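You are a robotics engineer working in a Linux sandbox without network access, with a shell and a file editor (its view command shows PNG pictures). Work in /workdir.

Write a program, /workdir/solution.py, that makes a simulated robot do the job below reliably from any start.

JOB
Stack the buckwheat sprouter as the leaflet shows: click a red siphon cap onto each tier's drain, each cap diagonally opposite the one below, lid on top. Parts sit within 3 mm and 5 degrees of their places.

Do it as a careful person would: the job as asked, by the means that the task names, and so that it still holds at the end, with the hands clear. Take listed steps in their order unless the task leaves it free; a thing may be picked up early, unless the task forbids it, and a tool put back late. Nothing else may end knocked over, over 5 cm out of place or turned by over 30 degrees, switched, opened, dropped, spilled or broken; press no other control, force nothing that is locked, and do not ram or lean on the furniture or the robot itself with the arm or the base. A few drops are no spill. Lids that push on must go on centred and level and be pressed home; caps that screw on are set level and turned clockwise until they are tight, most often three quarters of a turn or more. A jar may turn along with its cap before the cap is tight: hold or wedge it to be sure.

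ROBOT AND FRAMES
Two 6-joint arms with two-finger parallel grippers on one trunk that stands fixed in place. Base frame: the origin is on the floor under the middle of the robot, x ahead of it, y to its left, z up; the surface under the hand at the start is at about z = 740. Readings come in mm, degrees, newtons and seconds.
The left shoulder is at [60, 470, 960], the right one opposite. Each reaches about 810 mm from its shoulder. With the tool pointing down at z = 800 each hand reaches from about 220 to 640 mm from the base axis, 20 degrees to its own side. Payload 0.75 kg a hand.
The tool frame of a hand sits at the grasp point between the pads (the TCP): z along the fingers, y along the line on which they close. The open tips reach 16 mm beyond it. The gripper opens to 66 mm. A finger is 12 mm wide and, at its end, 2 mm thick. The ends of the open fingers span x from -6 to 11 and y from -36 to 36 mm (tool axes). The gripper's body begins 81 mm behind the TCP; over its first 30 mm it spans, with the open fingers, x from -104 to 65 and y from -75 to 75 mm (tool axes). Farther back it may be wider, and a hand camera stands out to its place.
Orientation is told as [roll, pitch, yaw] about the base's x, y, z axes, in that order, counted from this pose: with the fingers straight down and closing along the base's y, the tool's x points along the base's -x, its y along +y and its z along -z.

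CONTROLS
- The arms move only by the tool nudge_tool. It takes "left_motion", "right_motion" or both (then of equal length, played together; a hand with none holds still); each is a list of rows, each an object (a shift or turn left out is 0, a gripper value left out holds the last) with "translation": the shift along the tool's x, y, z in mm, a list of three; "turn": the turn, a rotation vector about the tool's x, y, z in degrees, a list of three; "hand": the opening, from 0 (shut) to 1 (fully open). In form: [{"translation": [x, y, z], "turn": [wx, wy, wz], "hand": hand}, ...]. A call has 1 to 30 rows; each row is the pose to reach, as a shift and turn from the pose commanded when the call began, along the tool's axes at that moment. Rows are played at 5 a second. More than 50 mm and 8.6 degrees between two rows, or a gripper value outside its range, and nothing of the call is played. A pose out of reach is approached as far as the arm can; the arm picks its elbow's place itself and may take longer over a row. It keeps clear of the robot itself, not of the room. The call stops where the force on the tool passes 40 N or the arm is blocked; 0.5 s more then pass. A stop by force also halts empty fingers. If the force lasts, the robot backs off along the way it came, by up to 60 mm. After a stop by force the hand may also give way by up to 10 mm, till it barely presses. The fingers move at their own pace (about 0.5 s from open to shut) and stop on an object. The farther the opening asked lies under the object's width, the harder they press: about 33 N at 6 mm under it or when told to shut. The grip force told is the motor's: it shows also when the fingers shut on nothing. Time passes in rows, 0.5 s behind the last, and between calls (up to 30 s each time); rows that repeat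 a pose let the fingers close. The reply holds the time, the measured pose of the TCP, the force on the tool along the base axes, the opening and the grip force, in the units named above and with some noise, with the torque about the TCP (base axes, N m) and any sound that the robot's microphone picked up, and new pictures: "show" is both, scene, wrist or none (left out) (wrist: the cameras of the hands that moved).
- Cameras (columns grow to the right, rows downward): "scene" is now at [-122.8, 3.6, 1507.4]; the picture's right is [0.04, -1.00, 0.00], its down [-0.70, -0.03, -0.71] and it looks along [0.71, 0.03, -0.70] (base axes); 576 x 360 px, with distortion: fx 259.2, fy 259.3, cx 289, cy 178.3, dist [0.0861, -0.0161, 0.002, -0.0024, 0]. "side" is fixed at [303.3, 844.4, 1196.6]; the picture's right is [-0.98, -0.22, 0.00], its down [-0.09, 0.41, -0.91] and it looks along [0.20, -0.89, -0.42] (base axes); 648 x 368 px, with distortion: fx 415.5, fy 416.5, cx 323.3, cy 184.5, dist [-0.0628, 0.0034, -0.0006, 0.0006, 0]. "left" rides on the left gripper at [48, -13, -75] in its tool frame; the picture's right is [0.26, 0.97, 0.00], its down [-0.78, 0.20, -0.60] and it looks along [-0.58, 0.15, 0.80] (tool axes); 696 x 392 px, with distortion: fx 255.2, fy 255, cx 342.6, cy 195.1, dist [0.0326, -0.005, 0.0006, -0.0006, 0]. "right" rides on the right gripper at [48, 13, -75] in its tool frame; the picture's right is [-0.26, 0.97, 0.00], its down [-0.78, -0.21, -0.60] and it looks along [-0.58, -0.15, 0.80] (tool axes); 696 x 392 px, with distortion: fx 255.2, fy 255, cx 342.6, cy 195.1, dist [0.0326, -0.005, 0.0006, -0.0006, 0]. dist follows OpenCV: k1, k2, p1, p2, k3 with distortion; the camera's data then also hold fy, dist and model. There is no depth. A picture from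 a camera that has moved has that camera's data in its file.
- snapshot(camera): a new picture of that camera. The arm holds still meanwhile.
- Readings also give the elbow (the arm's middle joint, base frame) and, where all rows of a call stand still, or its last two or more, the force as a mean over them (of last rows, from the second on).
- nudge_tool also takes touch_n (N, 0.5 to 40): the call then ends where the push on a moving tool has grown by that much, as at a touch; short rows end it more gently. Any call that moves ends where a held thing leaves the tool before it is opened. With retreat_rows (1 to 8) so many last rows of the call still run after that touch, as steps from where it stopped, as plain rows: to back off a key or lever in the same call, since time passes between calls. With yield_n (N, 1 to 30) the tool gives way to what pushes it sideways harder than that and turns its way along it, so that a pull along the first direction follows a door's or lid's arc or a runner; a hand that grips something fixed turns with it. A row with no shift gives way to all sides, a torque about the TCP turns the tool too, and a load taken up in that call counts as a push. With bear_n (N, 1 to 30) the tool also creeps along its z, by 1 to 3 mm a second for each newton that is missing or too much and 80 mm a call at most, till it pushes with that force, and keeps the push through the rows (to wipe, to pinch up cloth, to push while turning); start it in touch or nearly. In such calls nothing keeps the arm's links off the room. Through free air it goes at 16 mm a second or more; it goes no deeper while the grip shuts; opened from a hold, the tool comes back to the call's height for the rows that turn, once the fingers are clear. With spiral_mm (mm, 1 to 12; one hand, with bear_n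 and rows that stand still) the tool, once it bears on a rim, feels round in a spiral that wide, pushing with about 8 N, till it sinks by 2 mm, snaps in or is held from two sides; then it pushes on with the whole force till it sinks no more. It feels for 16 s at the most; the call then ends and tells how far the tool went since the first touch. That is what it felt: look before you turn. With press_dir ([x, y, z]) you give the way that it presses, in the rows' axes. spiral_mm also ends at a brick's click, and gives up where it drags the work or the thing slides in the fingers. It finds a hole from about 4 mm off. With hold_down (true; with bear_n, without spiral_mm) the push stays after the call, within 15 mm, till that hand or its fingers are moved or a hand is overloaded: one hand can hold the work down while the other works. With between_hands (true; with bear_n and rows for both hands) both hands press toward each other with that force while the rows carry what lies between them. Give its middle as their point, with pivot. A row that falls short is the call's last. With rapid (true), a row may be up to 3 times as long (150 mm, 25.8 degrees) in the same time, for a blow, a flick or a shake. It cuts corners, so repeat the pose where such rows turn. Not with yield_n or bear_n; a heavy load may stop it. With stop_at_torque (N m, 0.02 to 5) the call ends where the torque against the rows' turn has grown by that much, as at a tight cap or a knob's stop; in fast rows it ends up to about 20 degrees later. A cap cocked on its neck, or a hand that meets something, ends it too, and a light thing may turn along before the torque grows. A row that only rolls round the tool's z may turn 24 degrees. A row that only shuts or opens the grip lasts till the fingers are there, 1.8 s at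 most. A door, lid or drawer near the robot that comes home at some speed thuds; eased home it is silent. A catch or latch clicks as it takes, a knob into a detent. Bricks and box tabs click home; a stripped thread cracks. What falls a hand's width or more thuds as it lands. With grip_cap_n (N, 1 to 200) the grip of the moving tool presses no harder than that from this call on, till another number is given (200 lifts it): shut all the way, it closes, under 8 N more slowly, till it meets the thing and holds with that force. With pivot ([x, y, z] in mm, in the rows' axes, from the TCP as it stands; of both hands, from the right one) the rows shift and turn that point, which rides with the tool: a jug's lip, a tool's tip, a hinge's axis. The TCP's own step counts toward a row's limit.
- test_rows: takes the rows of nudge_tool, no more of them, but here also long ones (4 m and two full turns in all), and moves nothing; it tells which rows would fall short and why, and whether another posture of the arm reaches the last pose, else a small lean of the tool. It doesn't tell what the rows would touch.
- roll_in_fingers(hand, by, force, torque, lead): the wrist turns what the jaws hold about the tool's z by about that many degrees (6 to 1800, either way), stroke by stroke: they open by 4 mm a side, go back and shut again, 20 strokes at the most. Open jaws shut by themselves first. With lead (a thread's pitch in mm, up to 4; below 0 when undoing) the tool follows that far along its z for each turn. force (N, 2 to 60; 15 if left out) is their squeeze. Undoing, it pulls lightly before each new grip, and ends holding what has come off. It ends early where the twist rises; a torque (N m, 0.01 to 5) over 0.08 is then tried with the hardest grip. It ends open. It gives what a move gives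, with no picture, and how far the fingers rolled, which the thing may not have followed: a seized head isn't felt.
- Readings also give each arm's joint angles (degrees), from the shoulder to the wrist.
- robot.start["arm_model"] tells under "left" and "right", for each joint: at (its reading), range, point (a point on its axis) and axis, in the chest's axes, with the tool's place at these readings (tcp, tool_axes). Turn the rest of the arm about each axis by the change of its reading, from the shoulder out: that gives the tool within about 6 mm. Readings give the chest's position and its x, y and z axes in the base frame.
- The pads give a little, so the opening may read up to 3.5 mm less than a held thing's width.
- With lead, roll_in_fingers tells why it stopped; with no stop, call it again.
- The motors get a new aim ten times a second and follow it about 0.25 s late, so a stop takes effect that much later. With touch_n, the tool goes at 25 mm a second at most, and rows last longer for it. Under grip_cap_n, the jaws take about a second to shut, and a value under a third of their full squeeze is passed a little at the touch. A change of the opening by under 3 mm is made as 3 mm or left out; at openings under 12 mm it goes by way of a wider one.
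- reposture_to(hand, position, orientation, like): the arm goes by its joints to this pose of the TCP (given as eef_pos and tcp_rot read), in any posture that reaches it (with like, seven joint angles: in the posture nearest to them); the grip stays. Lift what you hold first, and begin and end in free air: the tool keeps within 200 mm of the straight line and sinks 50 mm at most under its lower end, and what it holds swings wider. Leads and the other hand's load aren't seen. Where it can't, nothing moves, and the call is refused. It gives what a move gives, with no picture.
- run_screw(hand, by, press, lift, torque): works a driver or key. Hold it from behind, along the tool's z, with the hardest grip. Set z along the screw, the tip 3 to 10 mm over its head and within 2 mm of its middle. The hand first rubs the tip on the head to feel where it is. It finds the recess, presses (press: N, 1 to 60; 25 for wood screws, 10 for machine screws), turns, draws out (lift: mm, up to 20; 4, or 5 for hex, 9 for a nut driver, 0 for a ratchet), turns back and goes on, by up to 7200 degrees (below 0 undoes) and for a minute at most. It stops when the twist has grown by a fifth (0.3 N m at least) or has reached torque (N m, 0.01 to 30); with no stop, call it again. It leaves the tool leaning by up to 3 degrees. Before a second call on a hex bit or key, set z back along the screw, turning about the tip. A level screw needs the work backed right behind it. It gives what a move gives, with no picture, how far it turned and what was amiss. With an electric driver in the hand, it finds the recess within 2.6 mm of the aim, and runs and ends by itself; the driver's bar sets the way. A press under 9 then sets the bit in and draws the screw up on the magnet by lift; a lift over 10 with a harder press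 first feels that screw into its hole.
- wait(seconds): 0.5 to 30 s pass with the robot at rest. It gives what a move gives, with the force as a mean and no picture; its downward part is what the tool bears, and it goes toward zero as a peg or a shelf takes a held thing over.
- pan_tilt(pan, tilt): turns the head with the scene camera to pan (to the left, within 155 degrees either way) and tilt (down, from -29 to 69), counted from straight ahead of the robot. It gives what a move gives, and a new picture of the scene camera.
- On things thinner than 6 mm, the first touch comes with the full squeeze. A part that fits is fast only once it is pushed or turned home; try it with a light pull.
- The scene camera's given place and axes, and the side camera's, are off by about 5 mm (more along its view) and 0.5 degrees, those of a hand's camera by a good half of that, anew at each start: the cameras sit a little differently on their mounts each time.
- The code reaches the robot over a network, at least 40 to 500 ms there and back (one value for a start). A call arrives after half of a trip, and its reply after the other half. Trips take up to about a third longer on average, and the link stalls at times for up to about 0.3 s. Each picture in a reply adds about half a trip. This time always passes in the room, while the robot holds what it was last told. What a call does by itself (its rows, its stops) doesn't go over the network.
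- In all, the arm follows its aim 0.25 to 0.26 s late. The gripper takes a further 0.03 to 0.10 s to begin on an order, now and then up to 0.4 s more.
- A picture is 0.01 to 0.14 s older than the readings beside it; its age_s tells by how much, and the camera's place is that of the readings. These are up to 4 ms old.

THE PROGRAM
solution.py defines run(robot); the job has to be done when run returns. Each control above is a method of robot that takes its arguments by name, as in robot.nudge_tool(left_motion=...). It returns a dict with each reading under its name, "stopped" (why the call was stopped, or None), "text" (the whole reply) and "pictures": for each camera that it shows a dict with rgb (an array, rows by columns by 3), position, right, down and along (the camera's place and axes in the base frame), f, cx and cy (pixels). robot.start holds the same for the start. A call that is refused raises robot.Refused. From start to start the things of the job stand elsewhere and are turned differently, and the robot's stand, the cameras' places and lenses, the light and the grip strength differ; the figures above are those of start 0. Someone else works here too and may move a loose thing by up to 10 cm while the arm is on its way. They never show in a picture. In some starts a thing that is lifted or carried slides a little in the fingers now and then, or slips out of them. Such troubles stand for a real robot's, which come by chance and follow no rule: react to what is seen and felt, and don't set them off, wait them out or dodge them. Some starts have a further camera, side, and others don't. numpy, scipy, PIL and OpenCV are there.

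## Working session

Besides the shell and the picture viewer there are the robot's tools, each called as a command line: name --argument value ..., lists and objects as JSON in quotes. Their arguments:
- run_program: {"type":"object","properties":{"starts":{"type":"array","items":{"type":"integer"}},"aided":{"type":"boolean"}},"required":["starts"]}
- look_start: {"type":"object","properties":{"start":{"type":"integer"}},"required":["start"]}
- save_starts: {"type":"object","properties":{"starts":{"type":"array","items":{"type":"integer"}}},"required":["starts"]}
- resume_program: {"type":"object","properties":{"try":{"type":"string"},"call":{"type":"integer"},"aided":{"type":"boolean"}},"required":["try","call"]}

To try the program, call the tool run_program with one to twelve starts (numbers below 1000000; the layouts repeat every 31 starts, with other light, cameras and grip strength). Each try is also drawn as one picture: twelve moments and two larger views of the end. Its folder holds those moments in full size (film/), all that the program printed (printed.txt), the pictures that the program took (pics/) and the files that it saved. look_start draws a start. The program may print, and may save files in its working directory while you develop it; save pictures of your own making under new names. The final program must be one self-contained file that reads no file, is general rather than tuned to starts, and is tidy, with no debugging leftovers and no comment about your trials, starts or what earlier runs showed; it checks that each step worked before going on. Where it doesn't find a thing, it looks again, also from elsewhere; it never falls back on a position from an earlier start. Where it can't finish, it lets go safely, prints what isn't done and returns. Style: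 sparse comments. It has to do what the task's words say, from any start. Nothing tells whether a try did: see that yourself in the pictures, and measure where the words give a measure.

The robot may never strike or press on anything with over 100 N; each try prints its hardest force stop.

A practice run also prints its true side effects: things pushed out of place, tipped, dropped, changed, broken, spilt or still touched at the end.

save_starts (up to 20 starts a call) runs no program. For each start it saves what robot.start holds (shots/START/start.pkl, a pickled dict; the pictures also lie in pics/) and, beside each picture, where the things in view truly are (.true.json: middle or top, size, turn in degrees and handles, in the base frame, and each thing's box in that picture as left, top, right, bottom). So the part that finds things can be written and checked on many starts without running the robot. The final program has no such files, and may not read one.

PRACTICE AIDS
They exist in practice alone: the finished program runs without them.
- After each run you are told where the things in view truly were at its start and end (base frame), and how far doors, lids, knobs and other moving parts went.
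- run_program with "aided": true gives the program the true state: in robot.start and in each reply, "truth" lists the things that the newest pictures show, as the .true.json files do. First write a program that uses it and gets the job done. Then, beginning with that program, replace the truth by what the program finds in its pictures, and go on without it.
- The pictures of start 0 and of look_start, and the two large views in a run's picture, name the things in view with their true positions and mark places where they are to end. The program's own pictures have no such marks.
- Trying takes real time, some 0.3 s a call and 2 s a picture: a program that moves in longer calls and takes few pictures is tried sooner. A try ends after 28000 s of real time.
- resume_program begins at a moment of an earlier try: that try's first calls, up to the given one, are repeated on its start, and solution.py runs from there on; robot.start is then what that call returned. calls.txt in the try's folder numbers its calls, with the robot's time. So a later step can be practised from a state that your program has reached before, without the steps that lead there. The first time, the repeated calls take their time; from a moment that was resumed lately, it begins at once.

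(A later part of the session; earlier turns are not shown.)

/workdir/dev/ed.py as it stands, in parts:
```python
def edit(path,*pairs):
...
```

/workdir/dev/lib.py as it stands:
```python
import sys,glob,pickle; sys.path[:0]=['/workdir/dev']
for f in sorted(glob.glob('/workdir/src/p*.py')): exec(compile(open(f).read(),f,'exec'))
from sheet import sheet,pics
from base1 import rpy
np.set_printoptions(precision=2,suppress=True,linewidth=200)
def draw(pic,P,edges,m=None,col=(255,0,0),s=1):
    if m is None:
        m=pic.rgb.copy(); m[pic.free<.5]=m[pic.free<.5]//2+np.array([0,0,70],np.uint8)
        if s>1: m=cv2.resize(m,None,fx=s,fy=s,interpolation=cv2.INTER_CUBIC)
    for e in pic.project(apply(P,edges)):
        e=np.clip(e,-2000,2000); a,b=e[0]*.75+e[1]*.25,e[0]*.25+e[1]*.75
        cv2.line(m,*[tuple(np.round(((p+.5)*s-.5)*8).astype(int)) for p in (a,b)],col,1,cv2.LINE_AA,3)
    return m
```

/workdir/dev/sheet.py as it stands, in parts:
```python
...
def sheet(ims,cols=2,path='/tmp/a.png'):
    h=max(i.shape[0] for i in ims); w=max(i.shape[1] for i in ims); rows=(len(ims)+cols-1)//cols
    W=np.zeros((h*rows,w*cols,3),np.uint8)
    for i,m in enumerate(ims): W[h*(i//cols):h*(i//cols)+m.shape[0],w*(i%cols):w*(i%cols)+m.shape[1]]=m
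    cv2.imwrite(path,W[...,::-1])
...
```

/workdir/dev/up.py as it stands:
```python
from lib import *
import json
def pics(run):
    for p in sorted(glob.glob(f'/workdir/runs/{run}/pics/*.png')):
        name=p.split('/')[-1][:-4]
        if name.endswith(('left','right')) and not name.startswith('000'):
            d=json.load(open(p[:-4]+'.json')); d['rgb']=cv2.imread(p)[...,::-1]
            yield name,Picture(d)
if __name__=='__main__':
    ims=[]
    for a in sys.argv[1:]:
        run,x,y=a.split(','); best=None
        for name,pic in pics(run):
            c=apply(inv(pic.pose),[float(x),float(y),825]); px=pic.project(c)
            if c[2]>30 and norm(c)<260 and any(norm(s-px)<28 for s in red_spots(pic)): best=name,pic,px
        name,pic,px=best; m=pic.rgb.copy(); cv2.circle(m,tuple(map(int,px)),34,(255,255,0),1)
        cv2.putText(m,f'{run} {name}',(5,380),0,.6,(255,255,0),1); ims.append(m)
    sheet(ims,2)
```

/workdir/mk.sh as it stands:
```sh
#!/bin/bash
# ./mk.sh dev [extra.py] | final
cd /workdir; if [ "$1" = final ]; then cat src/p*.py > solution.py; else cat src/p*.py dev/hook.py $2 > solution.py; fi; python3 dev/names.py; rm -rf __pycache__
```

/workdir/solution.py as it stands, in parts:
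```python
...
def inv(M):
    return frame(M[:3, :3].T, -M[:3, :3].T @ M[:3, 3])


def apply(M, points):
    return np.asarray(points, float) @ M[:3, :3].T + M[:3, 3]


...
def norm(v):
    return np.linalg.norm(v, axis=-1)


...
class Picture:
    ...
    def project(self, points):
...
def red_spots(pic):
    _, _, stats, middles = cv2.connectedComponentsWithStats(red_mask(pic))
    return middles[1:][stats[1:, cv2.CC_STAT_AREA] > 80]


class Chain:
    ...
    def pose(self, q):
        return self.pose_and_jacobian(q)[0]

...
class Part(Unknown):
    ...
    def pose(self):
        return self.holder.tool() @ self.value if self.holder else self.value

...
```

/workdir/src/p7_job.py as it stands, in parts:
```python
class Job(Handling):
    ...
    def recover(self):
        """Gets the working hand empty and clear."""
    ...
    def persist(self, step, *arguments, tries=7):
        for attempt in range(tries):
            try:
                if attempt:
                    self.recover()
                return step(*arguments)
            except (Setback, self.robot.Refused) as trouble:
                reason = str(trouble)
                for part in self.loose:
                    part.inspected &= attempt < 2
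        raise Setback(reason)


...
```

View /tmp/a.png

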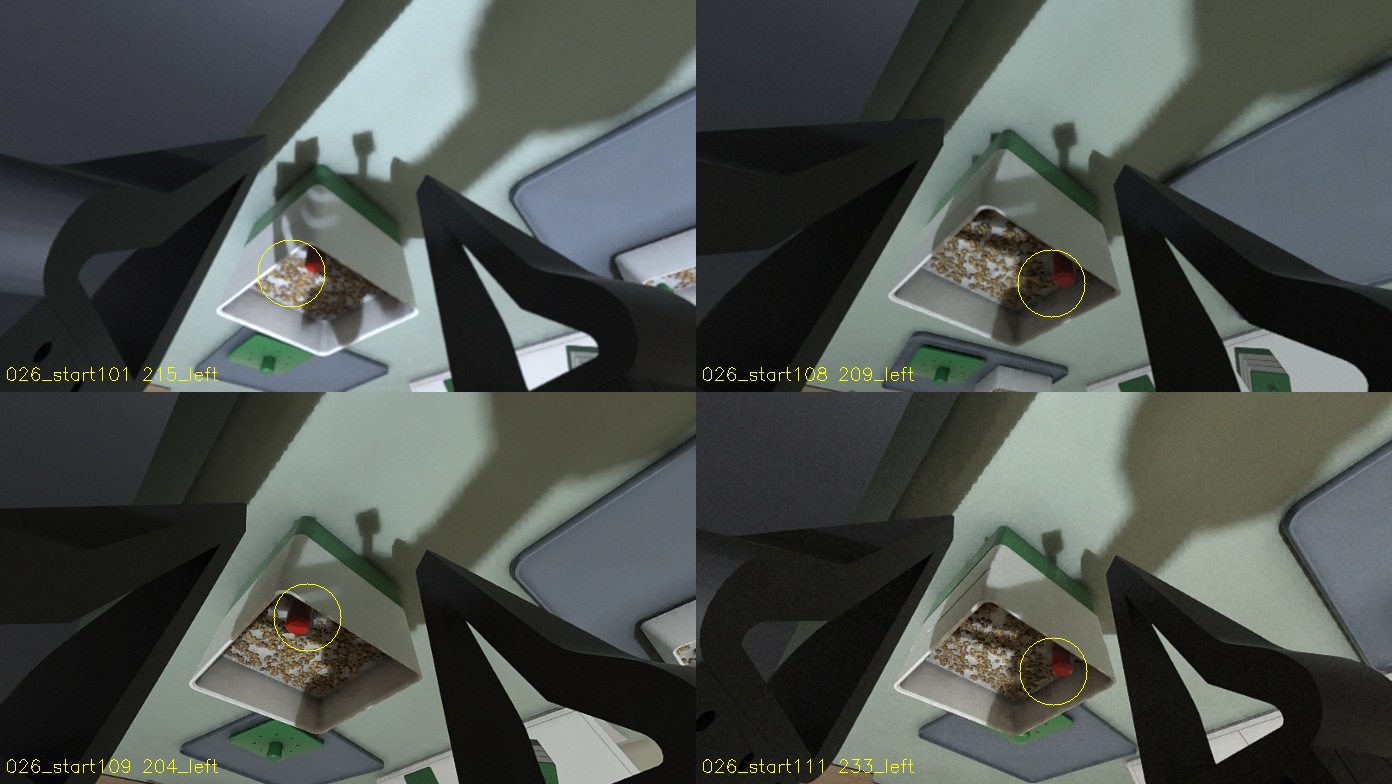

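```bash
cd /workdir/dev; cat > /tmp/e.py <<'EOF'
from ed import edit
edit('src/p7_job.py',
'''        for attempt in range(tries):
            try:
                if attempt:
                    self.recover()
''','''        reason = None
        for attempt in range(tries):
            try:
                if attempt:
                    print(f"Trying again: {reason}.")
                    self.recover()
''',
'''            except (Setback, self.robot.Refused) as trouble:
''','''            except (Setback, self.robot.Refused, np.linalg.LinAlgError) as trouble:
''')
EOF
PYTHONPATH=. python3 /tmp/e.py; cd ..; ./mk.sh final; sed -n '/def persist/,$p' solution.py
```

```text
longest line 122 lines 1513
    def persist(self, step, *arguments, tries=7):
        reason = None
        for attempt in range(tries):
            try:
                if attempt:
                    print(f"Trying again: {reason}.")
                    self.recover()
                return step(*arguments)
            except (Setback, self.robot.Refused, np.linalg.LinAlgError) as trouble:
                reason = str(trouble)
                for part in self.loose:
                    part.inspected &= attempt < 2
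        raise Setback(reason)


def run(robot):
    job = Job(robot)
    steps = [("finding the parts", job.get_ready), ("basin", job.fetch_basin)]
    for level in ("lowest", "middle", "top"):
        steps += [(f"{level} tier", job.stack, "tier"), (f"{level} cap", job.fit_cap)]
    steps += [("lid", job.stack, "lid"), ("straightening", job.straighten)]
    try:
        while steps:
            job.persist(*steps[0][1:])
            steps.pop(0)
        print("The sprouter is stacked.")
    except Setback as trouble:
        print(f"Not done: {', '.join(step[0] for step in steps)} ({trouble}).")
    try:
        job.persist(job.recover, tries=3)
    except Setback as trouble:
        print(f"The hands are not clear ({trouble}).")
```

run_program --starts '[112,113,114,115,116,117,118,119,120,121,122,123]'

```text
start 112: the program ran to its end; ended at 646 s after 252 calls; force stops 0; side effects: none; picture: runs/027_start112/film.png
truly, at the start (base frame, mm): sprouting tier middle [485.0, 340.0, 763.0], turned 0.0 degrees; sprouting tier middle [630.0, 365.0, 763.0], turned -90.0 degrees; sprouting tier middle [598.0, -260.0, 763.0], turned 166.0 degrees; sprouter lid middle [460.0, -216.0, 760.0], turned -104.0 degrees; sprouter drip basin middle [591.0, 63.0, 758.0], turned 136.0 degrees; siphon cap middle [455.0, 470.0, 753.0], turned -90.0 degrees; siphon cap middle [510.0, 470.0, 753.0], turned -90.0 degrees; siphon cap middle [432.0, -327.0, 753.0], turned -104.0 degrees; sprouter parts tray middle [555.0, 385.0, 745.0], turned -90.0 degrees
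truly, at the end (base frame, mm): sprouting tier middle [297.0, -3.0, 821.0], turned -1.0 degrees; sprouting tier middle [298.0, -3.0, 853.0], turned 179.0 degrees; sprouting tier middle [296.0, -3.0, 789.0], turned 179.0 degrees; sprouter lid middle [297.0, -2.0, 882.0], turned -91.0 degrees; sprouter drip basin middle [296.0, -3.0, 758.0], turned 179.0 degrees; siphon cap middle [266.0, -32.0, 789.0], turned -150.0 degrees; siphon cap middle [328.0, 26.0, 821.0], turned -150.0 degrees; siphon cap middle [267.0, -32.0, 853.0], turned -74.0 degrees; brown gift box lid flap middle [315.0, -539.0, 741.0], turned to 0.0 degrees (shut 90.0, open 0.0); brown gift box lid middle [315.0, -635.0, 741.0], turned to 0.0 degrees (shut 90.0, open 0.0); brown gift box left lid wing middle [215.0, -632.0, 741.0], turned to 0.0 degrees (shut 90.0, open 0.0); brown gift box right lid wing middle [416.0, -632.0, 741.0], turned to 0.0 degrees (shut 90.0, open 0.0); brown gift box back wall middle [315.0, -736.0, 741.0], turned to -0.0 degrees (shut 90.0, open 0.0); brown gift box left back ear middle [205.0, -736.0, 741.0], turned to 0.0 degrees (shut 90.0, open 0.0); brown gift box right back ear middle [426.0, -736.0, 741.0], turned to 0.0 degrees (shut 90.0, open 0.0); granola bar middle [510.0, -670.0, 748.0], turned -87.0 degrees
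truly, parts that move: brown gift box lid flap turns from 90 (shut) to 0 (open) degrees: 0 at the start, 0 to 0 on the way, 0 at the end; brown gift box lid turns from 90 (shut) to 0 (open) degrees: 0 at the start, 0 to 0 on the way, 0 at the end; brown gift box left lid wing turns from 90 (shut) to 0 (open) degrees: 0 at the start, 0 to 0 on the way, 0 at the end; brown gift box right lid wing turns from 90 (shut) to 0 (open) degrees: 0 at the start, 0 to 0 on the way, 0 at the end; brown gift box back wall turns from 90 (shut) to 0 (open) degrees: -0 at the start, -0 to -0 on the way, -0 at the end; brown gift box right back ear turns from 90 (shut) to 0 (open) degrees: 0 at the start, 0 to 0 on the way, 0 at the end; brown gift box left back ear turns from 90 (shut) to 0 (open) degrees: 0 at the start, 0 to 0 on the way, 0 at the end
The sprouter is stacked.

start 113: the program ran to its end; ended at 666 s after 291 calls; force stops 0; side effects: none; picture: runs/027_start113/film.png
truly, at the start (base frame, mm): sprouting tier middle [479.0, 208.0, 763.0], turned -1.0 degrees; sprouting tier middle [624.0, 230.0, 763.0], turned -91.0 degrees; sprouting tier middle [605.0, -328.0, 763.0], turned -176.0 degrees; sprouter lid middle [460.0, -328.0, 760.0], turned -86.0 degrees; sprouter drip basin middle [512.0, -15.0, 758.0], turned 61.0 degrees; siphon cap middle [451.0, 338.0, 753.0], turned -91.0 degrees; siphon cap middle [506.0, 337.0, 753.0], turned -91.0 degrees; siphon cap middle [468.0, -443.0, 753.0], turned -86.0 degrees; sprouter parts tray middle [549.0, 251.0, 745.0], turned -91.0 degrees; sprouter fittings tray middle [532.0, -363.0, 745.0], turned -86.0 degrees
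truly, at the end (base frame, mm): sprouting tier middle [309.0, 0.0, 789.0], turned -90.0 degrees; sprouting tier middle [310.0, 0.0, 853.0], turned -90.0 degrees; sprouting tier middle [310.0, 0.0, 821.0], turned 90.0 degrees; sprouter lid middle [310.0, 1.0, 882.0], turned 0.0 degrees; sprouter drip basin middle [308.0, 0.0, 758.0], turned -179.0 degrees; siphon cap middle [279.0, 30.0, 821.0], turned -121.0 degrees; siphon cap middle [340.0, -29.0, 853.0], turned -122.0 degrees; siphon cap middle [339.0, -29.0, 789.0], turned -34.0 degrees; brown gift box lid flap middle [315.0, -689.0, 741.0], turned to 0.0 degrees (shut 90.0, open 0.0); brown gift box left lid wing middle [215.0, -782.0, 741.0], turned to 0.0 degrees (shut 90.0, open 0.0); brown gift box lid middle [315.0, -785.0, 741.0], turned to 0.0 degrees (shut 90.0, open 0.0); brown gift box right lid wing middle [415.0, -782.0, 741.0], turned to 0.0 degrees (shut 90.0, open 0.0); sprouter fittings tray middle [532.0, -363.0, 745.0], turned -86.0 degrees; brown gift box back wall middle [315.0, -886.0, 741.0], turned to -0.0 degrees (shut 90.0, open 0.0); brown gift box left back ear middle [205.0, -886.0, 741.0], turned to 0.0 degrees (shut 90.0, open 0.0)
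truly, parts that move: brown gift box lid flap turns from 90 (shut) to 0 (open) degrees: 0 at the start, 0 to 0 on the way, 0 at the end; brown gift box left lid wing turns from 90 (shut) to 0 (open) degrees: 0 at the start, 0 to 0 on the way, 0 at the end; brown gift box lid turns from 90 (shut) to 0 (open) degrees: 0 at the start, 0 to 0 on the way, 0 at the end; brown gift box right lid wing turns from 90 (shut) to 0 (open) degrees: 0 at the start, 0 to 0 on the way, 0 at the end; brown gift box back wall turns from 90 (shut) to 0 (open) degrees: -0 at the start, -0 to -0 on the way, -0 at the end; brown gift box left back ear turns from 90 (shut) to 0 (open) degrees: 0 at the start, 0 to 0 on the way, 0 at the end; brown gift box right back ear turns from 90 (shut) to 0 (open) degrees: 0 at the start, 0 to 0 on the way, 0 at the end
The sprouter is stacked.

start 114: the program ran to its end; ended at 557 s after 257 calls; force stops 0; side effects: none; picture: runs/027_start114/film.png
truly, at the start (base frame, mm): sprouting tier middle [430.0, 302.0, 763.0], turned -25.0 degrees; sprouting tier middle [572.0, 265.0, 763.0], turned -115.0 degrees; sprouting tier middle [580.0, -221.0, 763.0], turned -176.0 degrees; sprouter lid middle [435.0, -222.0, 760.0], turned -86.0 degrees; sprouter drip basin middle [542.0, 15.0, 758.0], turned 178.0 degrees; siphon cap middle [457.0, 433.0, 753.0], turned -115.0 degrees; siphon cap middle [507.0, 410.0, 753.0], turned -115.0 degrees; siphon cap middle [444.0, -337.0, 753.0], turned -86.0 degrees; sprouter parts tray middle [512.0, 314.0, 745.0], turned -115.0 degrees; sprouter fittings tray middle [508.0, -257.0, 745.0], turned -86.0 degrees
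truly, at the end (base frame, mm): sprouting tier middle [308.0, 1.0, 821.0], turned 0.0 degrees; sprouting tier middle [309.0, 0.0, 853.0], turned -180.0 degrees; sprouting tier middle [308.0, 1.0, 789.0], turned -179.0 degrees; sprouter lid middle [309.0, 1.0, 882.0], turned 0.0 degrees; sprouter drip basin middle [308.0, 1.0, 758.0], turned 90.0 degrees; siphon cap middle [278.0, -29.0, 789.0], turned -173.0 degrees; siphon cap middle [338.0, 31.0, 821.0], turned -174.0 degrees; siphon cap middle [279.0, -30.0, 853.0], turned -55.0 degrees; brown gift box lid flap middle [315.0, -589.0, 741.0], turned to 0.0 degrees (shut 90.0, open 0.0); brown gift box left lid wing middle [215.0, -682.0, 741.0], turned to 0.0 degrees (shut 90.0, open 0.0); brown gift box lid middle [315.0, -685.0, 741.0], turned to 0.0 degrees (shut 90.0, open 0.0); brown gift box right lid wing middle [416.0, -682.0, 741.0], turned to 0.0 degrees (shut 90.0, open 0.0); brown gift box back wall middle [315.0, -786.0, 741.0], turned to -0.0 degrees (shut 90.0, open 0.0); brown gift box left back ear middle [205.0, -786.0, 741.0], turned to 0.0 degrees (shut 90.0, open 0.0); granola bar middle [510.0, -720.0, 748.0], turned -87.0 degrees; brown gift box right back ear middle [426.0, -786.0, 741.0], turned to 0.0 degrees (shut 90.0, open 0.0)
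truly, parts that move: brown gift box lid flap turns from 90 (shut) to 0 (open) degrees: 0 at the start, 0 to 0 on the way, 0 at the end; brown gift box lid turns from 90 (shut) to 0 (open) degrees: 0 at the start, 0 to 0 on the way, 0 at the end; brown gift box left lid wing turns from 90 (shut) to 0 (open) degrees: 0 at the start, 0 to 0 on the way, 0 at the end; brown gift box right lid wing turns from 90 (shut) to 0 (open) degrees: 0 at the start, 0 to 0 on the way, 0 at the end; brown gift box back wall turns from 90 (shut) to 0 (open) degrees: -0 at the start, -0 to -0 on the way, -0 at the end; brown gift box right back ear turns from 90 (shut) to 0 (open) degrees: 0 at the start, 0 to 0 on the way, 0 at the end; brown gift box left back ear turns from 90 (shut) to 0 (open) degrees: 0 at the start, 0 to 0 on the way, 0 at the end
The sprouter is stacked.

start 115: the program ran to its end; ended at 593 s after 285 calls; force stops 0; side effects: none; picture: runs/027_start115/film.png
truly, at the start (base frame, mm): sprouting tier middle [483.0, 180.0, 763.0], turned 1.0 degrees; sprouting tier middle [628.0, 207.0, 763.0], turned -89.0 degrees; sprouting tier middle [588.0, -319.0, 763.0], turned 168.0 degrees; sprouter lid middle [448.0, -278.0, 760.0], turned -102.0 degrees; sprouter drip basin middle [591.0, -84.0, 758.0], turned 168.0 degrees; siphon cap middle [451.0, 309.0, 753.0], turned -89.0 degrees; siphon cap middle [506.0, 310.0, 753.0], turned -89.0 degrees; siphon cap middle [423.0, -390.0, 753.0], turned -102.0 degrees; sprouter parts tray middle [552.0, 226.0, 745.0], turned -89.0 degrees; sprouter fittings tray middle [508.0, -332.0, 745.0], turned -102.0 degrees
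truly, at the end (base frame, mm): sprouting tier middle [308.0, 2.0, 789.0], turned 180.0 degrees; sprouting tier middle [307.0, 3.0, 821.0], turned 0.0 degrees; sprouting tier middle [308.0, 3.0, 853.0], turned -180.0 degrees; sprouter lid middle [308.0, 3.0, 882.0], turned 0.0 degrees; sprouter drip basin middle [307.0, 3.0, 758.0], turned -91.0 degrees; siphon cap middle [277.0, -28.0, 789.0], turned -124.0 degrees; siphon cap middle [337.0, 33.0, 821.0], turned -148.0 degrees; siphon cap middle [278.0, -27.0, 853.0], turned -42.0 degrees; brown gift box lid flap middle [315.0, -639.0, 741.0], turned to 0.0 degrees (shut 90.0, open 0.0); brown gift box left lid wing middle [215.0, -732.0, 741.0], turned to 0.0 degrees (shut 90.0, open 0.0); brown gift box lid middle [315.0, -735.0, 741.0], turned to 0.0 degrees (shut 90.0, open 0.0); brown gift box right lid wing middle [415.0, -732.0, 741.0], turned to 0.0 degrees (shut 90.0, open 0.0); sprouter fittings tray middle [508.0, -332.0, 745.0], turned -102.0 degrees; brown gift box back wall middle [315.0, -836.0, 741.0], turned to -0.0 degrees (shut 90.0, open 0.0); brown gift box left back ear middle [205.0, -836.0, 741.0], turned to 0.0 degrees (shut 90.0, open 0.0); granola bar middle [510.0, -770.0, 748.0], turned -87.0 degrees
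truly, parts that move: brown gift box lid flap turns from 90 (shut) to 0 (open) degrees: 0 at the start, 0 to 0 on the way, 0 at the end; brown gift box left lid wing turns from 90 (shut) to 0 (open) degrees: 0 at the start, 0 to 0 on the way, 0 at the end; brown gift box lid turns from 90 (shut) to 0 (open) degrees: 0 at the start, 0 to 0 on the way, 0 at the end; brown gift box right lid wing turns from 90 (shut) to 0 (open) degrees: 0 at the start, 0 to 0 on the way, 0 at the end; brown gift box back wall turns from 90 (shut) to 0 (open) degrees: -0 at the start, -0 to -0 on the way, -0 at the end; brown gift box left back ear turns from 90 (shut) to 0 (open) degrees: 0 at the start, 0 to 0 on the way, 0 at the end; brown gift box right back ear turns from 90 (shut) to 0 (open) degrees: 0 at the start, 0 to 0 on the way, 0 at the end
The sprouter is stacked.

start 116: the program ran to its end; ended at 620 s after 277 calls; force stops 0; side effects: none; picture: runs/027_start116/film.png
truly, at the start (base frame, mm): sprouting tier middle [472.0, 297.0, 763.0], turned -6.0 degrees; sprouting tier middle [618.0, 307.0, 763.0], turned -96.0 degrees; sprouting tier middle [626.0, -227.0, 763.0], turned -179.0 degrees; sprouter lid middle [481.0, -220.0, 760.0], turned -89.0 degrees; sprouter drip basin middle [593.0, 52.0, 758.0], turned 152.0 degrees; siphon cap middle [455.0, 429.0, 753.0], turned -96.0 degrees; siphon cap middle [509.0, 424.0, 753.0], turned -96.0 degrees; siphon cap middle [483.0, -335.0, 753.0], turned -89.0 degrees
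truly, at the end (base frame, mm): sprouting tier middle [298.0, -3.0, 789.0], turned 180.0 degrees; sprouting tier middle [299.0, -4.0, 821.0], turned 0.0 degrees; sprouting tier middle [299.0, -3.0, 853.0], turned 180.0 degrees; sprouter lid middle [300.0, -2.0, 882.0], turned 0.0 degrees; sprouter drip basin middle [298.0, -2.0, 758.0], turned 90.0 degrees; siphon cap middle [329.0, 26.0, 821.0], turned -156.0 degrees; siphon cap middle [268.0, -33.0, 789.0], turned -158.0 degrees; siphon cap middle [269.0, -33.0, 853.0], turned -59.0 degrees; brown gift box lid flap middle [315.0, -539.0, 741.0], turned to 0.0 degrees (shut 90.0, open 0.0); brown gift box lid middle [315.0, -635.0, 741.0], turned to 0.0 degrees (shut 90.0, open 0.0); brown gift box left lid wing middle [215.0, -632.0, 741.0], turned to 0.0 degrees (shut 90.0, open 0.0); brown gift box right lid wing middle [415.0, -632.0, 741.0], turned to 0.0 degrees (shut 90.0, open 0.0); brown gift box back wall middle [315.0, -736.0, 741.0], turned to -0.0 degrees (shut 90.0, open 0.0); brown gift box left back ear middle [205.0, -736.0, 741.0], turned to 0.0 degrees (shut 90.0, open 0.0); brown gift box right back ear middle [425.0, -736.0, 741.0], turned to 0.0 degrees (shut 90.0, open 0.0); granola bar middle [510.0, -670.0, 748.0], turned -87.0 degrees
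truly, parts that move: brown gift box lid flap turns from 90 (shut) to 0 (open) degrees: 0 at the start, 0 to 0 on the way, 0 at the end; brown gift box lid turns from 90 (shut) to 0 (open) degrees: 0 at the start, 0 to 0 on the way, 0 at the end; brown gift box left lid wing turns from 90 (shut) to 0 (open) degrees: 0 at the start, 0 to 0 on the way, 0 at the end; brown gift box right lid wing turns from 90 (shut) to 0 (open) degrees: 0 at the start, 0 to 0 on the way, 0 at the end; brown gift box back wall turns from 90 (shut) to 0 (open) degrees: -0 at the start, -0 to -0 on the way, -0 at the end; brown gift box right back ear turns from 90 (shut) to 0 (open) degrees: 0 at the start, 0 to 0 on the way, 0 at the end; brown gift box left back ear turns from 90 (shut) to 0 (open) degrees: 0 at the start, 0 to 0 on the way, 0 at the end
Trying again: the left arm was stopped: stopped in row 6 (left hand): the held thing left the tool; the commanded pose is now the measured one.
The sprouter is stacked.

start 117: the program ran to its end; ended at 625 s after 269 calls; force stops 0; side effects: none; picture: runs/027_start117/film.png
truly, at the start (base frame, mm): sprouting tier middle [480.0, 285.0, 763.0], turned -2.0 degrees; sprouting tier middle [626.0, 306.0, 763.0], turned -92.0 degrees; sprouting tier middle [620.0, -288.0, 763.0], turned -176.0 degrees; sprouter lid middle [475.0, -288.0, 760.0], turned -86.0 degrees; sprouter drip basin middle [546.0, -21.0, 758.0], turned -111.0 degrees; siphon cap middle [454.0, 416.0, 753.0], turned -92.0 degrees; siphon cap middle [509.0, 415.0, 753.0], turned -92.0 degrees; siphon cap middle [483.0, -403.0, 753.0], turned -86.0 degrees; sprouter parts tray middle [551.0, 328.0, 745.0], turned -92.0 degrees
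truly, at the end (base frame, mm): sprouting tier middle [301.0, 2.0, 789.0], turned -91.0 degrees; sprouting tier middle [302.0, 1.0, 853.0], turned -91.0 degrees; sprouting tier middle [301.0, 2.0, 821.0], turned 89.0 degrees; sprouter lid middle [302.0, 2.0, 882.0], turned -1.0 degrees; sprouter drip basin middle [301.0, 2.0, 758.0], turned 179.0 degrees; siphon cap middle [331.0, -29.0, 853.0], turned 178.0 degrees; siphon cap middle [272.0, 32.0, 821.0], turned -152.0 degrees; siphon cap middle [330.0, -28.0, 789.0], turned -27.0 degrees; brown gift box lid flap middle [315.0, -589.0, 741.0], turned to 0.0 degrees (shut 90.0, open 0.0); brown gift box left lid wing middle [215.0, -682.0, 741.0], turned to 0.0 degrees (shut 90.0, open 0.0); brown gift box lid middle [315.0, -685.0, 741.0], turned to 0.0 degrees (shut 90.0, open 0.0); brown gift box right lid wing middle [415.0, -682.0, 741.0], turned to 0.0 degrees (shut 90.0, open 0.0); brown gift box back wall middle [315.0, -786.0, 741.0], turned to -0.0 degrees (shut 90.0, open 0.0); brown gift box left back ear middle [205.0, -786.0, 741.0], turned to 0.0 degrees (shut 90.0, open 0.0); brown gift box right back ear middle [425.0, -786.0, 741.0], turned to 0.0 degrees (shut 90.0, open 0.0); granola bar middle [510.0, -720.0, 748.0], turned -87.0 degrees
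truly, parts that move: brown gift box lid flap turns from 90 (shut) to 0 (open) degrees: 0 at the start, 0 to 0 on the way, 0 at the end; brown gift box left lid wing turns from 90 (shut) to 0 (open) degrees: 0 at the start, 0 to 0 on the way, 0 at the end; brown gift box lid turns from 90 (shut) to 0 (open) degrees: 0 at the start, 0 to 0 on the way, 0 at the end; brown gift box right lid wing turns from 90 (shut) to 0 (open) degrees: 0 at the start, 0 to 0 on the way, 0 at the end; brown gift box back wall turns from 90 (shut) to 0 (open) degrees: -0 at the start, -0 to -0 on the way, -0 at the end; brown gift box left back ear turns from 90 (shut) to 0 (open) degrees: 0 at the start, 0 to 0 on the way, 0 at the end; brown gift box right back ear turns from 90 (shut) to 0 (open) degrees: 0 at the start, 0 to 0 on the way, 0 at the end
The sprouter is stacked.

start 118: the program ran to its end; ended at 558 s after 270 calls; force stops 0; side effects: none; picture: runs/027_start118/film.png
truly, at the start (base frame, mm): sprouting tier middle [473.0, 192.0, 763.0], turned -5.0 degrees; sprouting tier middle [619.0, 206.0, 763.0], turned -95.0 degrees; sprouting tier middle [600.0, -402.0, 763.0], turned 172.0 degrees; sprouter lid middle [458.0, -372.0, 760.0], turned -98.0 degrees; sprouter drip basin middle [582.0, -146.0, 758.0], turned -49.0 degrees; siphon cap middle [453.0, 324.0, 753.0], turned -95.0 degrees; siphon cap middle [508.0, 320.0, 753.0], turned -95.0 degrees; siphon cap middle [442.0, -486.0, 753.0], turned -98.0 degrees; sprouter parts tray middle [546.0, 232.0, 745.0], turned -95.0 degrees; sprouter fittings tray middle [522.0, -421.0, 745.0], turned -98.0 degrees
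truly, at the end (base frame, mm): sprouting tier middle [296.0, -2.0, 789.0], turned 180.0 degrees; sprouting tier middle [296.0, -1.0, 821.0], turned 0.0 degrees; sprouting tier middle [297.0, 0.0, 853.0], turned 180.0 degrees; sprouter lid middle [297.0, 0.0, 882.0], turned 0.0 degrees; sprouter drip basin middle [296.0, -1.0, 758.0], turned 90.0 degrees; siphon cap middle [267.0, -30.0, 853.0], turned -124.0 degrees; siphon cap middle [266.0, -32.0, 789.0], turned -49.0 degrees; brown gift box lid flap middle [315.0, -689.0, 741.0], turned to 0.0 degrees (shut 90.0, open 0.0); brown gift box left lid wing middle [215.0, -782.0, 741.0], turned to 0.0 degrees (shut 90.0, open 0.0); brown gift box lid middle [315.0, -785.0, 741.0], turned to 0.0 degrees (shut 90.0, open 0.0); sprouter fittings tray middle [522.0, -421.0, 745.0], turned -98.0 degrees; brown gift box right lid wing middle [415.0, -782.0, 741.0], turned to 0.0 degrees (shut 90.0, open 0.0); brown gift box back wall middle [315.0, -886.0, 741.0], turned to -0.0 degrees (shut 90.0, open 0.0); brown gift box left back ear middle [205.0, -886.0, 741.0], turned to 0.0 degrees (shut 90.0, open 0.0)
truly, parts that move: brown gift box lid flap turns from 90 (shut) to 0 (open) degrees: 0 at the start, 0 to 0 on the way, 0 at the end; brown gift box left lid wing turns from 90 (shut) to 0 (open) degrees: 0 at the start, 0 to 0 on the way, 0 at the end; brown gift box lid turns from 90 (shut) to 0 (open) degrees: 0 at the start, 0 to 0 on the way, 0 at the end; brown gift box right lid wing turns from 90 (shut) to 0 (open) degrees: 0 at the start, 0 to 0 on the way, 0 at the end; brown gift box back wall turns from 90 (shut) to 0 (open) degrees: -0 at the start, -0 to -0 on the way, -0 at the end; brown gift box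 left back ear turns from 90 (shut) to 0 (open) degrees: 0 at the start, 0 to 0 on the way, 0 at the end; brown gift box right back ear turns from 90 (shut) to 0 (open) degrees: 0 at the start, 0 to 0 on the way, 0 at the end
The sprouter is stacked.

start 119: the program ran to its end; ended at 657 s after 274 calls; force stops 0; side effects: none; picture: runs/027_start119/film.png
truly, at the start (base frame, mm): sprouting tier middle [485.0, 190.0, 763.0], turned 0.0 degrees; sprouting tier middle [630.0, 215.0, 763.0], turned -90.0 degrees; sprouting tier middle [591.0, -363.0, 763.0], turned 163.0 degrees; sprouter lid middle [454.0, -312.0, 760.0], turned -107.0 degrees; sprouter drip basin middle [564.0, -53.0, 758.0], turned 169.0 degrees; siphon cap middle [455.0, 320.0, 753.0], turned -90.0 degrees; siphon cap middle [510.0, 320.0, 753.0], turned -90.0 degrees; siphon cap middle [422.0, -422.0, 753.0], turned -107.0 degrees; sprouter parts tray middle [555.0, 235.0, 745.0], turned -90.0 degrees; sprouter fittings tray middle [510.0, -370.0, 745.0], turned -107.0 degrees
truly, at the end (base frame, mm): sprouting tier middle [299.0, 3.0, 789.0], turned -90.0 degrees; sprouting tier middle [299.0, 4.0, 853.0], turned -90.0 degrees; sprouting tier middle [299.0, 3.0, 821.0], turned 90.0 degrees; sprouter lid middle [300.0, 4.0, 882.0], turned 0.0 degrees; sprouter drip basin middle [300.0, 2.0, 758.0], turned -90.0 degrees; siphon cap middle [269.0, 33.0, 821.0], turned -121.0 degrees; siphon cap middle [329.0, -26.0, 853.0], turned -121.0 degrees; siphon cap middle [329.0, -28.0, 789.0], turned -47.0 degrees; brown gift box lid flap middle [315.0, -689.0, 741.0], turned to 0.0 degrees (shut 90.0, open 0.0); brown gift box left lid wing middle [215.0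, -782.0, 741.0], turned to 0.0 degrees (shut 90.0, open 0.0); brown gift box lid middle [315.0, -785.0, 741.0], turned to 0.0 degrees (shut 90.0, open 0.0); sprouter fittings tray middle [510.0, -370.0, 745.0], turned -107.0 degrees; brown gift box right lid wing middle [415.0, -782.0, 741.0], turned to 0.0 degrees (shut 90.0, open 0.0); brown gift box back wall middle [315.0, -886.0, 741.0], turned to -0.0 degrees (shut 90.0, open 0.0); brown gift box left back ear middle [205.0, -886.0, 741.0], turned to 0.0 degrees (shut 90.0, open 0.0)
truly, parts that move: brown gift box lid flap turns from 90 (shut) to 0 (open) degrees: 0 at the start, 0 to 0 on the way, 0 at the end; brown gift box left lid wing turns from 90 (shut) to 0 (open) degrees: 0 at the start, 0 to 0 on the way, 0 at the end; brown gift box lid turns from 90 (shut) to 0 (open) degrees: 0 at the start, 0 to 0 on the way, 0 at the end; brown gift box right lid wing turns from 90 (shut) to 0 (open) degrees: 0 at the start, 0 to 0 on the way, 0 at the end; brown gift box back wall turns from 90 (shut) to 0 (open) degrees: -0 at the start, -0 to -0 on the way, -0 at the end; brown gift box left back ear turns from 90 (shut) to 0 (open) degrees: 0 at the start, 0 to 0 on the way, 0 at the end; brown gift box right back ear turns from 90 (shut) to 0 (open) degrees: 0 at the start, 0 to 0 on the way, 0 at the end
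The sprouter is stacked.

start 120: the program ran to its end; ended at 582 s after 269 calls; force stops 0; side effects: none; picture: runs/027_start120/film.png
truly, at the start (base frame, mm): sprouting tier middle [471.0, 197.0, 763.0], turned -5.0 degrees; sprouting tier middle [618.0, 210.0, 763.0], turned -95.0 degrees; sprouting tier middle [610.0, -339.0, 763.0], turned -177.0 degrees; sprouter lid middle [465.0, -338.0, 760.0], turned -87.0 degrees; sprouter drip basin middle [586.0, -52.0, 758.0], turned -133.0 degrees; siphon cap middle [452.0, 329.0, 753.0], turned -95.0 degrees; siphon cap middle [507.0, 324.0, 753.0], turned -95.0 degrees; siphon cap middle [472.0, -453.0, 753.0], turned -87.0 degrees; sprouter parts tray middle [545.0, 236.0, 745.0], turned -95.0 degrees; sprouter fittings tray middle [537.0, -374.0, 745.0], turned -87.0 degrees
truly, at the end (base frame, mm): sprouting tier middle [308.0, 2.0, 789.0], turned -90.0 degrees; sprouting tier middle [309.0, 2.0, 853.0], turned -90.0 degrees; sprouting tier middle [309.0, 2.0, 821.0], turned 90.0 degrees; sprouter lid middle [310.0, 3.0, 882.0], turned 0.0 degrees; sprouter drip basin middle [308.0, 1.0, 758.0], turned 180.0 degrees; siphon cap middle [279.0, 32.0, 821.0], turned -127.0 degrees; siphon cap middle [339.0, -28.0, 853.0], turned 170.0 degrees; brown gift box lid flap middle [315.0, -689.0, 741.0], turned to 0.0 degrees (shut 90.0, open 0.0); brown gift box left lid wing middle [215.0, -782.0, 741.0], turned to 0.0 degrees (shut 90.0, open 0.0); brown gift box lid middle [315.0, -785.0, 741.0], turned to 0.0 degrees (shut 90.0, open 0.0); brown gift box right lid wing middle [415.0, -782.0, 741.0], turned to 0.0 degrees (shut 90.0, open 0.0); sprouter fittings tray middle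 [537.0, -374.0, 745.0], turned -87.0 degrees; brown gift box back wall middle [315.0, -886.0, 741.0], turned to -0.0 degrees (shut 90.0, open 0.0); brown gift box left back ear middle [205.0, -886.0, 741.0], turned to 0.0 degrees (shut 90.0, open 0.0)
truly, parts that move: brown gift box lid flap turns from 90 (shut) to 0 (open) degrees: 0 at the start, 0 to 0 on the way, 0 at the end; brown gift box left lid wing turns from 90 (shut) to 0 (open) degrees: 0 at the start, 0 to 0 on the way, 0 at the end; brown gift box lid turns from 90 (shut) to 0 (open) degrees: 0 at the start, 0 to 0 on the way, 0 at the end; brown gift box right lid wing turns from 90 (shut) to 0 (open) degrees: 0 at the start, 0 to 0 on the way, 0 at the end; brown gift box back wall turns from 90 (shut) to 0 (open) degrees: -0 at the start, -0 to -0 on the way, -0 at the end; brown gift box left back ear turns from 90 (shut) to 0 (open) degrees: 0 at the start, 0 to 0 on the way, 0 at the end; brown gift box right back ear turns from 90 (shut) to 0 (open) degrees: 0 at the start, 0 to 0 on the way, 0 at the end
Trying again: the left arm was stopped: stopped in row 5 (left hand): the held thing left the tool; the commanded pose is now the measured one.
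The sprouter is stacked.

start 121: the program ran to its end; ended at 652 s after 286 calls; force stops 0; side effects: none; picture: runs/027_start121/film.png
truly, at the start (base frame, mm): sprouting tier middle [485.0, 190.0, 763.0], turned 0.0 degrees; sprouting tier middle [630.0, 215.0, 763.0], turned -90.0 degrees; sprouting tier middle [587.0, -325.0, 763.0], turned -171.0 degrees; sprouter lid middle [442.0, -338.0, 760.0], turned -81.0 degrees; sprouter drip basin middle [547.0, -31.0, 758.0], turned 2.0 degrees; siphon cap middle [455.0, 320.0, 753.0], turned -90.0 degrees; siphon cap middle [510.0, 320.0, 753.0], turned -90.0 degrees; siphon cap middle [460.0, -451.0, 753.0], turned -81.0 degrees; sprouter parts tray middle [555.0, 235.0, 745.0], turned -90.0 degrees; sprouter fittings tray middle [517.0, -367.0, 745.0], turned -81.0 degrees
truly, at the end (base frame, mm): sprouting tier middle [306.0, -3.0, 789.0], turned -180.0 degrees; sprouting tier middle [306.0, -3.0, 821.0], turned 0.0 degrees; sprouting tier middle [307.0, -3.0, 853.0], turned -180.0 degrees; sprouter lid middle [306.0, -3.0, 882.0], turned 0.0 degrees; sprouter drip basin middle [306.0, -3.0, 758.0], turned 90.0 degrees; siphon cap middle [336.0, 27.0, 821.0], turned -122.0 degrees; siphon cap middle [277.0, -33.0, 853.0], turned -123.0 degrees; siphon cap middle [276.0, -33.0, 789.0], turned -21.0 degrees; brown gift box lid flap middle [315.0, -689.0, 741.0], turned to 0.0 degrees (shut 90.0, open 0.0); brown gift box left lid wing middle [215.0, -782.0, 741.0], turned to 0.0 degrees (shut 90.0, open 0.0); brown gift box lid middle [315.0, -785.0, 741.0], turned to 0.0 degrees (shut 90.0, open 0.0); sprouter fittings tray middle [517.0, -367.0, 745.0], turned -81.0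 degrees; brown gift box right lid wing middle [415.0, -782.0, 741.0], turned to 0.0 degrees (shut 90.0, open 0.0); brown gift box back wall middle [315.0, -886.0, 741.0], turned to -0.0 degrees (shut 90.0, open 0.0)
truly, parts that move: brown gift box lid flap turns from 90 (shut) to 0 (open) degrees: 0 at the start, 0 to 0 on the way, 0 at the end; brown gift box left lid wing turns from 90 (shut) to 0 (open) degrees: 0 at the start, 0 to 0 on the way, 0 at the end; brown gift box lid turns from 90 (shut) to 0 (open) degrees: 0 at the start, 0 to 0 on the way, 0 at the end; brown gift box right lid wing turns from 90 (shut) to 0 (open) degrees: 0 at the start, 0 to 0 on the way, 0 at the end; brown gift box back wall turns from 90 (shut) to 0 (open) degrees: -0 at the start, -0 to -0 on the way, -0 at the end; brown gift box right back ear turns from 90 (shut) to 0 (open) degrees: 0 at the start, 0 to 0 on the way, 0 at the end; brown gift box left back ear turns from 90 (shut) to 0 (open) degrees: 0 at the start, 0 to 0 on the way, 0 at the end
The sprouter is stacked.

start 122: the program ran to its end; ended at 617 s after 276 calls; force stops 0; side effects: none; picture: runs/027_start122/film.png
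truly, at the start (base frame, mm): sprouting tier middle [486.0, 278.0, 763.0], turned 1.0 degrees; sprouting tier middle [631.0, 306.0, 763.0], turned -89.0 degrees; sprouting tier middle [621.0, -238.0, 763.0], turned 175.0 degrees; sprouter lid middle [477.0, -214.0, 760.0], turned -95.0 degrees; sprouter drip basin middle [565.0, 2.0, 758.0], turned 11.0 degrees; siphon cap middle [454.0, 408.0, 753.0], turned -89.0 degrees; siphon cap middle [509.0, 409.0, 753.0], turned -89.0 degrees; siphon cap middle [466.0, -328.0, 753.0], turned -95.0 degrees; sprouter parts tray middle [555.0, 324.0, 745.0], turned -89.0 degrees; sprouter fittings tray middle [543.0, -261.0, 745.0], turned -95.0 degrees
truly, at the end (base frame, mm): sprouting tier middle [304.0, 1.0, 789.0], turned -90.0 degrees; sprouting tier middle [305.0, 0.0, 853.0], turned -91.0 degrees; sprouting tier middle [304.0, 1.0, 821.0], turned 90.0 degrees; sprouter lid middle [305.0, 0.0, 882.0], turned -1.0 degrees; sprouter drip basin middle [304.0, 0.0, 758.0], turned 90.0 degrees; siphon cap middle [335.0, -30.0, 853.0], turned -150.0 degrees; siphon cap middle [274.0, 31.0, 821.0], turned -150.0 degrees; siphon cap middle [334.0, -29.0, 789.0], turned -63.0 degrees; brown gift box lid flap middle [315.0, -589.0, 741.0], turned to 0.0 degrees (shut 90.0, open 0.0); brown gift box left lid wing middle [215.0, -682.0, 741.0], turned to 0.0 degrees (shut 90.0, open 0.0); brown gift box lid middle [315.0, -685.0, 741.0], turned to 0.0 degrees (shut 90.0, open 0.0); brown gift box right lid wing middle [415.0, -682.0, 741.0], turned to 0.0 degrees (shut 90.0, open 0.0); brown gift box back wall middle [315.0, -786.0, 741.0], turned to -0.0 degrees (shut 90.0, open 0.0); brown gift box left back ear middle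 [205.0, -786.0, 741.0], turned to 0.0 degrees (shut 90.0, open 0.0); granola bar middle [510.0, -720.0, 748.0], turned -87.0 degrees; brown gift box right back ear middle [425.0, -786.0, 741.0], turned to 0.0 degrees (shut 90.0, open 0.0)
truly, parts that move: brown gift box lid flap turns from 90 (shut) to 0 (open) degrees: 0 at the start, 0 to 0 on the way, 0 at the end; brown gift box lid turns from 90 (shut) to 0 (open) degrees: 0 at the start, 0 to 0 on the way, 0 at the end; brown gift box left lid wing turns from 90 (shut) to 0 (open) degrees: 0 at the start, 0 to 0 on the way, 0 at the end; brown gift box right lid wing turns from 90 (shut) to 0 (open) degrees: 0 at the start, 0 to 0 on the way, 0 at the end; brown gift box back wall turns from 90 (shut) to 0 (open) degrees: -0 at the start, -0 to -0 on the way, -0 at the end; brown gift box left back ear turns from 90 (shut) to 0 (open) degrees: 0 at the start, 0 to 0 on the way, 0 at the end; brown gift box right back ear turns from 90 (shut) to 0 (open) degrees: 0 at the start, 0 to 0 on the way, 0 at the end
The sprouter is stacked.

start 123: the program ran to its end; ended at 687 s after 306 calls; force stops 0; side effects: none; picture: runs/027_start123/film.png
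truly, at the start (base frame, mm): sprouting tier middle [485.0, 218.0, 763.0], turned 0.0 degrees; sprouting tier middle [629.0, 244.0, 763.0], turned -90.0 degrees; sprouting tier middle [577.0, -369.0, 763.0], turned -172.0 degrees; sprouter lid middle [432.0, -378.0, 760.0], turned -82.0 degrees; sprouter drip basin middle [563.0, -125.0, 758.0], turned -5.0 degrees; siphon cap middle [453.0, 347.0, 753.0], turned -90.0 degrees; siphon cap middle [508.0, 348.0, 753.0], turned -90.0 degrees; siphon cap middle [448.0, -492.0, 753.0], turned -82.0 degrees; sprouter parts tray middle [554.0, 263.0, 745.0], turned -90.0 degrees; sprouter fittings tray middle [507.0, -409.0, 745.0], turned -82.0 degrees
truly, at the end (base frame, mm): sprouting tier middle [297.0, 4.0, 789.0], turned -91.0 degrees; sprouting tier middle [297.0, 4.0, 821.0], turned 89.0 degrees; sprouting tier middle [297.0, 5.0, 853.0], turned -91.0 degrees; sprouter lid middle [297.0, 5.0, 882.0], turned -1.0 degrees; sprouter drip basin middle [297.0, 4.0, 758.0], turned -1.0 degrees; siphon cap middle [267.0, 35.0, 821.0], turned -120.0 degrees; siphon cap middle [327.0, -26.0, 853.0], turned -150.0 degrees; siphon cap middle [326.0, -26.0, 789.0], turned -22.0 degrees; brown gift box lid flap middle [315.0, -689.0, 741.0], turned to 0.0 degrees (shut 90.0, open 0.0); sprouter fittings tray middle [507.0, -409.0, 745.0], turned -82.0 degrees; brown gift box left lid wing middle [215.0, -782.0, 741.0], turned to 0.0 degrees (shut 90.0, open 0.0); brown gift box lid middle [315.0, -785.0, 741.0], turned to 0.0 degrees (shut 90.0, open 0.0); brown gift box right lid wing middle [415.0, -782.0, 741.0], turned to 0.0 degrees (shut 90.0, open 0.0); brown gift box back wall middle [315.0, -886.0, 741.0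], turned to -0.0 degrees (shut 90.0, open 0.0); brown gift box left back ear middle [205.0, -886.0, 741.0], turned to 0.0 degrees (shut 90.0, open 0.0)
truly, parts that move: brown gift box lid flap turns from 90 (shut) to 0 (open) degrees: 0 at the start, 0 to 0 on the way, 0 at the end; brown gift box left lid wing turns from 90 (shut) to 0 (open) degrees: 0 at the start, 0 to 0 on the way, 0 at the end; brown gift box lid turns from 90 (shut) to 0 (open) degrees: 0 at the start, 0 to 0 on the way, 0 at the end; brown gift box right lid wing turns from 90 (shut) to 0 (open) degrees: 0 at the start, 0 to 0 on the way, 0 at the end; brown gift box back wall turns from 90 (shut) to 0 (open) degrees: -0 at the start, -0 to -0 on the way, -0 at the end; brown gift box left back ear turns from 90 (shut) to 0 (open) degrees: 0 at the start, 0 to 0 on the way, 0 at the end; brown gift box right back ear turns from 90 (shut) to 0 (open) degrees: 0 at the start, 0 to 0 on the way, 0 at the end
Trying again: the right arm was stopped: stopped in row 13 (right hand): the held thing left the tool; the commanded pose is now the measured one.
The sprouter is stacked.
```

```bash
cd /workdir; cp solution.py /tmp/solution_027.py; cd dev; cat > /tmp/q.py <<'EOF'
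from up import *
ims=[]
for run,p,upto in (('027_start118',[326,29,825],215),('027_start120',[338,-28,793],135)):
    best=None
    for name,pic in pics(run):
        c=apply(inv(pic.pose),p); px=pic.project(c)
        if int(name[:3])<upto and c[2]>30 and norm(c)<260 and any(norm(s-px)<28 for s in red_spots(pic)): best=name,pic,px
    name,pic,px=best; m=pic.rgb.copy(); cv2.circle(m,tuple(map(int,px)),34,(255,255,0),1)
    cv2.putText(m,f'{run} {name}',(5,380),0,.6,(255,255,0),1); ims.append(m)
sheet(ims,2)
for run in ('027_start116','027_start120','027_start123'):
    print(run,' '.join(f"{n[:3]}{n[4]}({p.pose[0,3]/10:.0f},{p.pose[1,3]/10:.0f})" for n,p in pics(run) if int(n[:3])>39))
EOF
PYTHONPATH=. python3 /tmp/q.py
```

```text
Traceback (most recent call last):
  File "/tmp/q.py", line 1, in <module>
    from up import *
  File "/workdir/dev/up.py", line 1, in <module>
    from lib import *
  File "/workdir/dev/lib.py", line 2, in <module>
    for f in sorted(glob.glob('/workdir/src/p*.py')): exec(compile(open(f).read(),f,'exec'))
                                                      ~~~~^^^^^^^^^^^^^^^^^^^^^^^^^^^^^^^^^^
  File "/workdir/src/p0_geom.py", line 5, in <module>
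    import cv2
ModuleNotFoundError: No module named 'cv2'
```

View /tmp/a.png

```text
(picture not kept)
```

```bash
cd /workdir/dev; rm -f /tmp/a.png; cp /tmp/q.py q.py; python3 q.py
```

```text
Traceback (most recent call last):
  File "/workdir/dev/q.py", line 8, in <module>
    name,pic,px=best; m=pic.rgb.copy(); cv2.circle(m,tuple(map(int,px)),34,(255,255,0),1)
    ^^^^^^^^^^^
TypeError: cannot unpack non-iterable NoneType object
```

View /tmp/a.png

```text
The path /tmp/a.png does not exist. Please provide a valid path.
```

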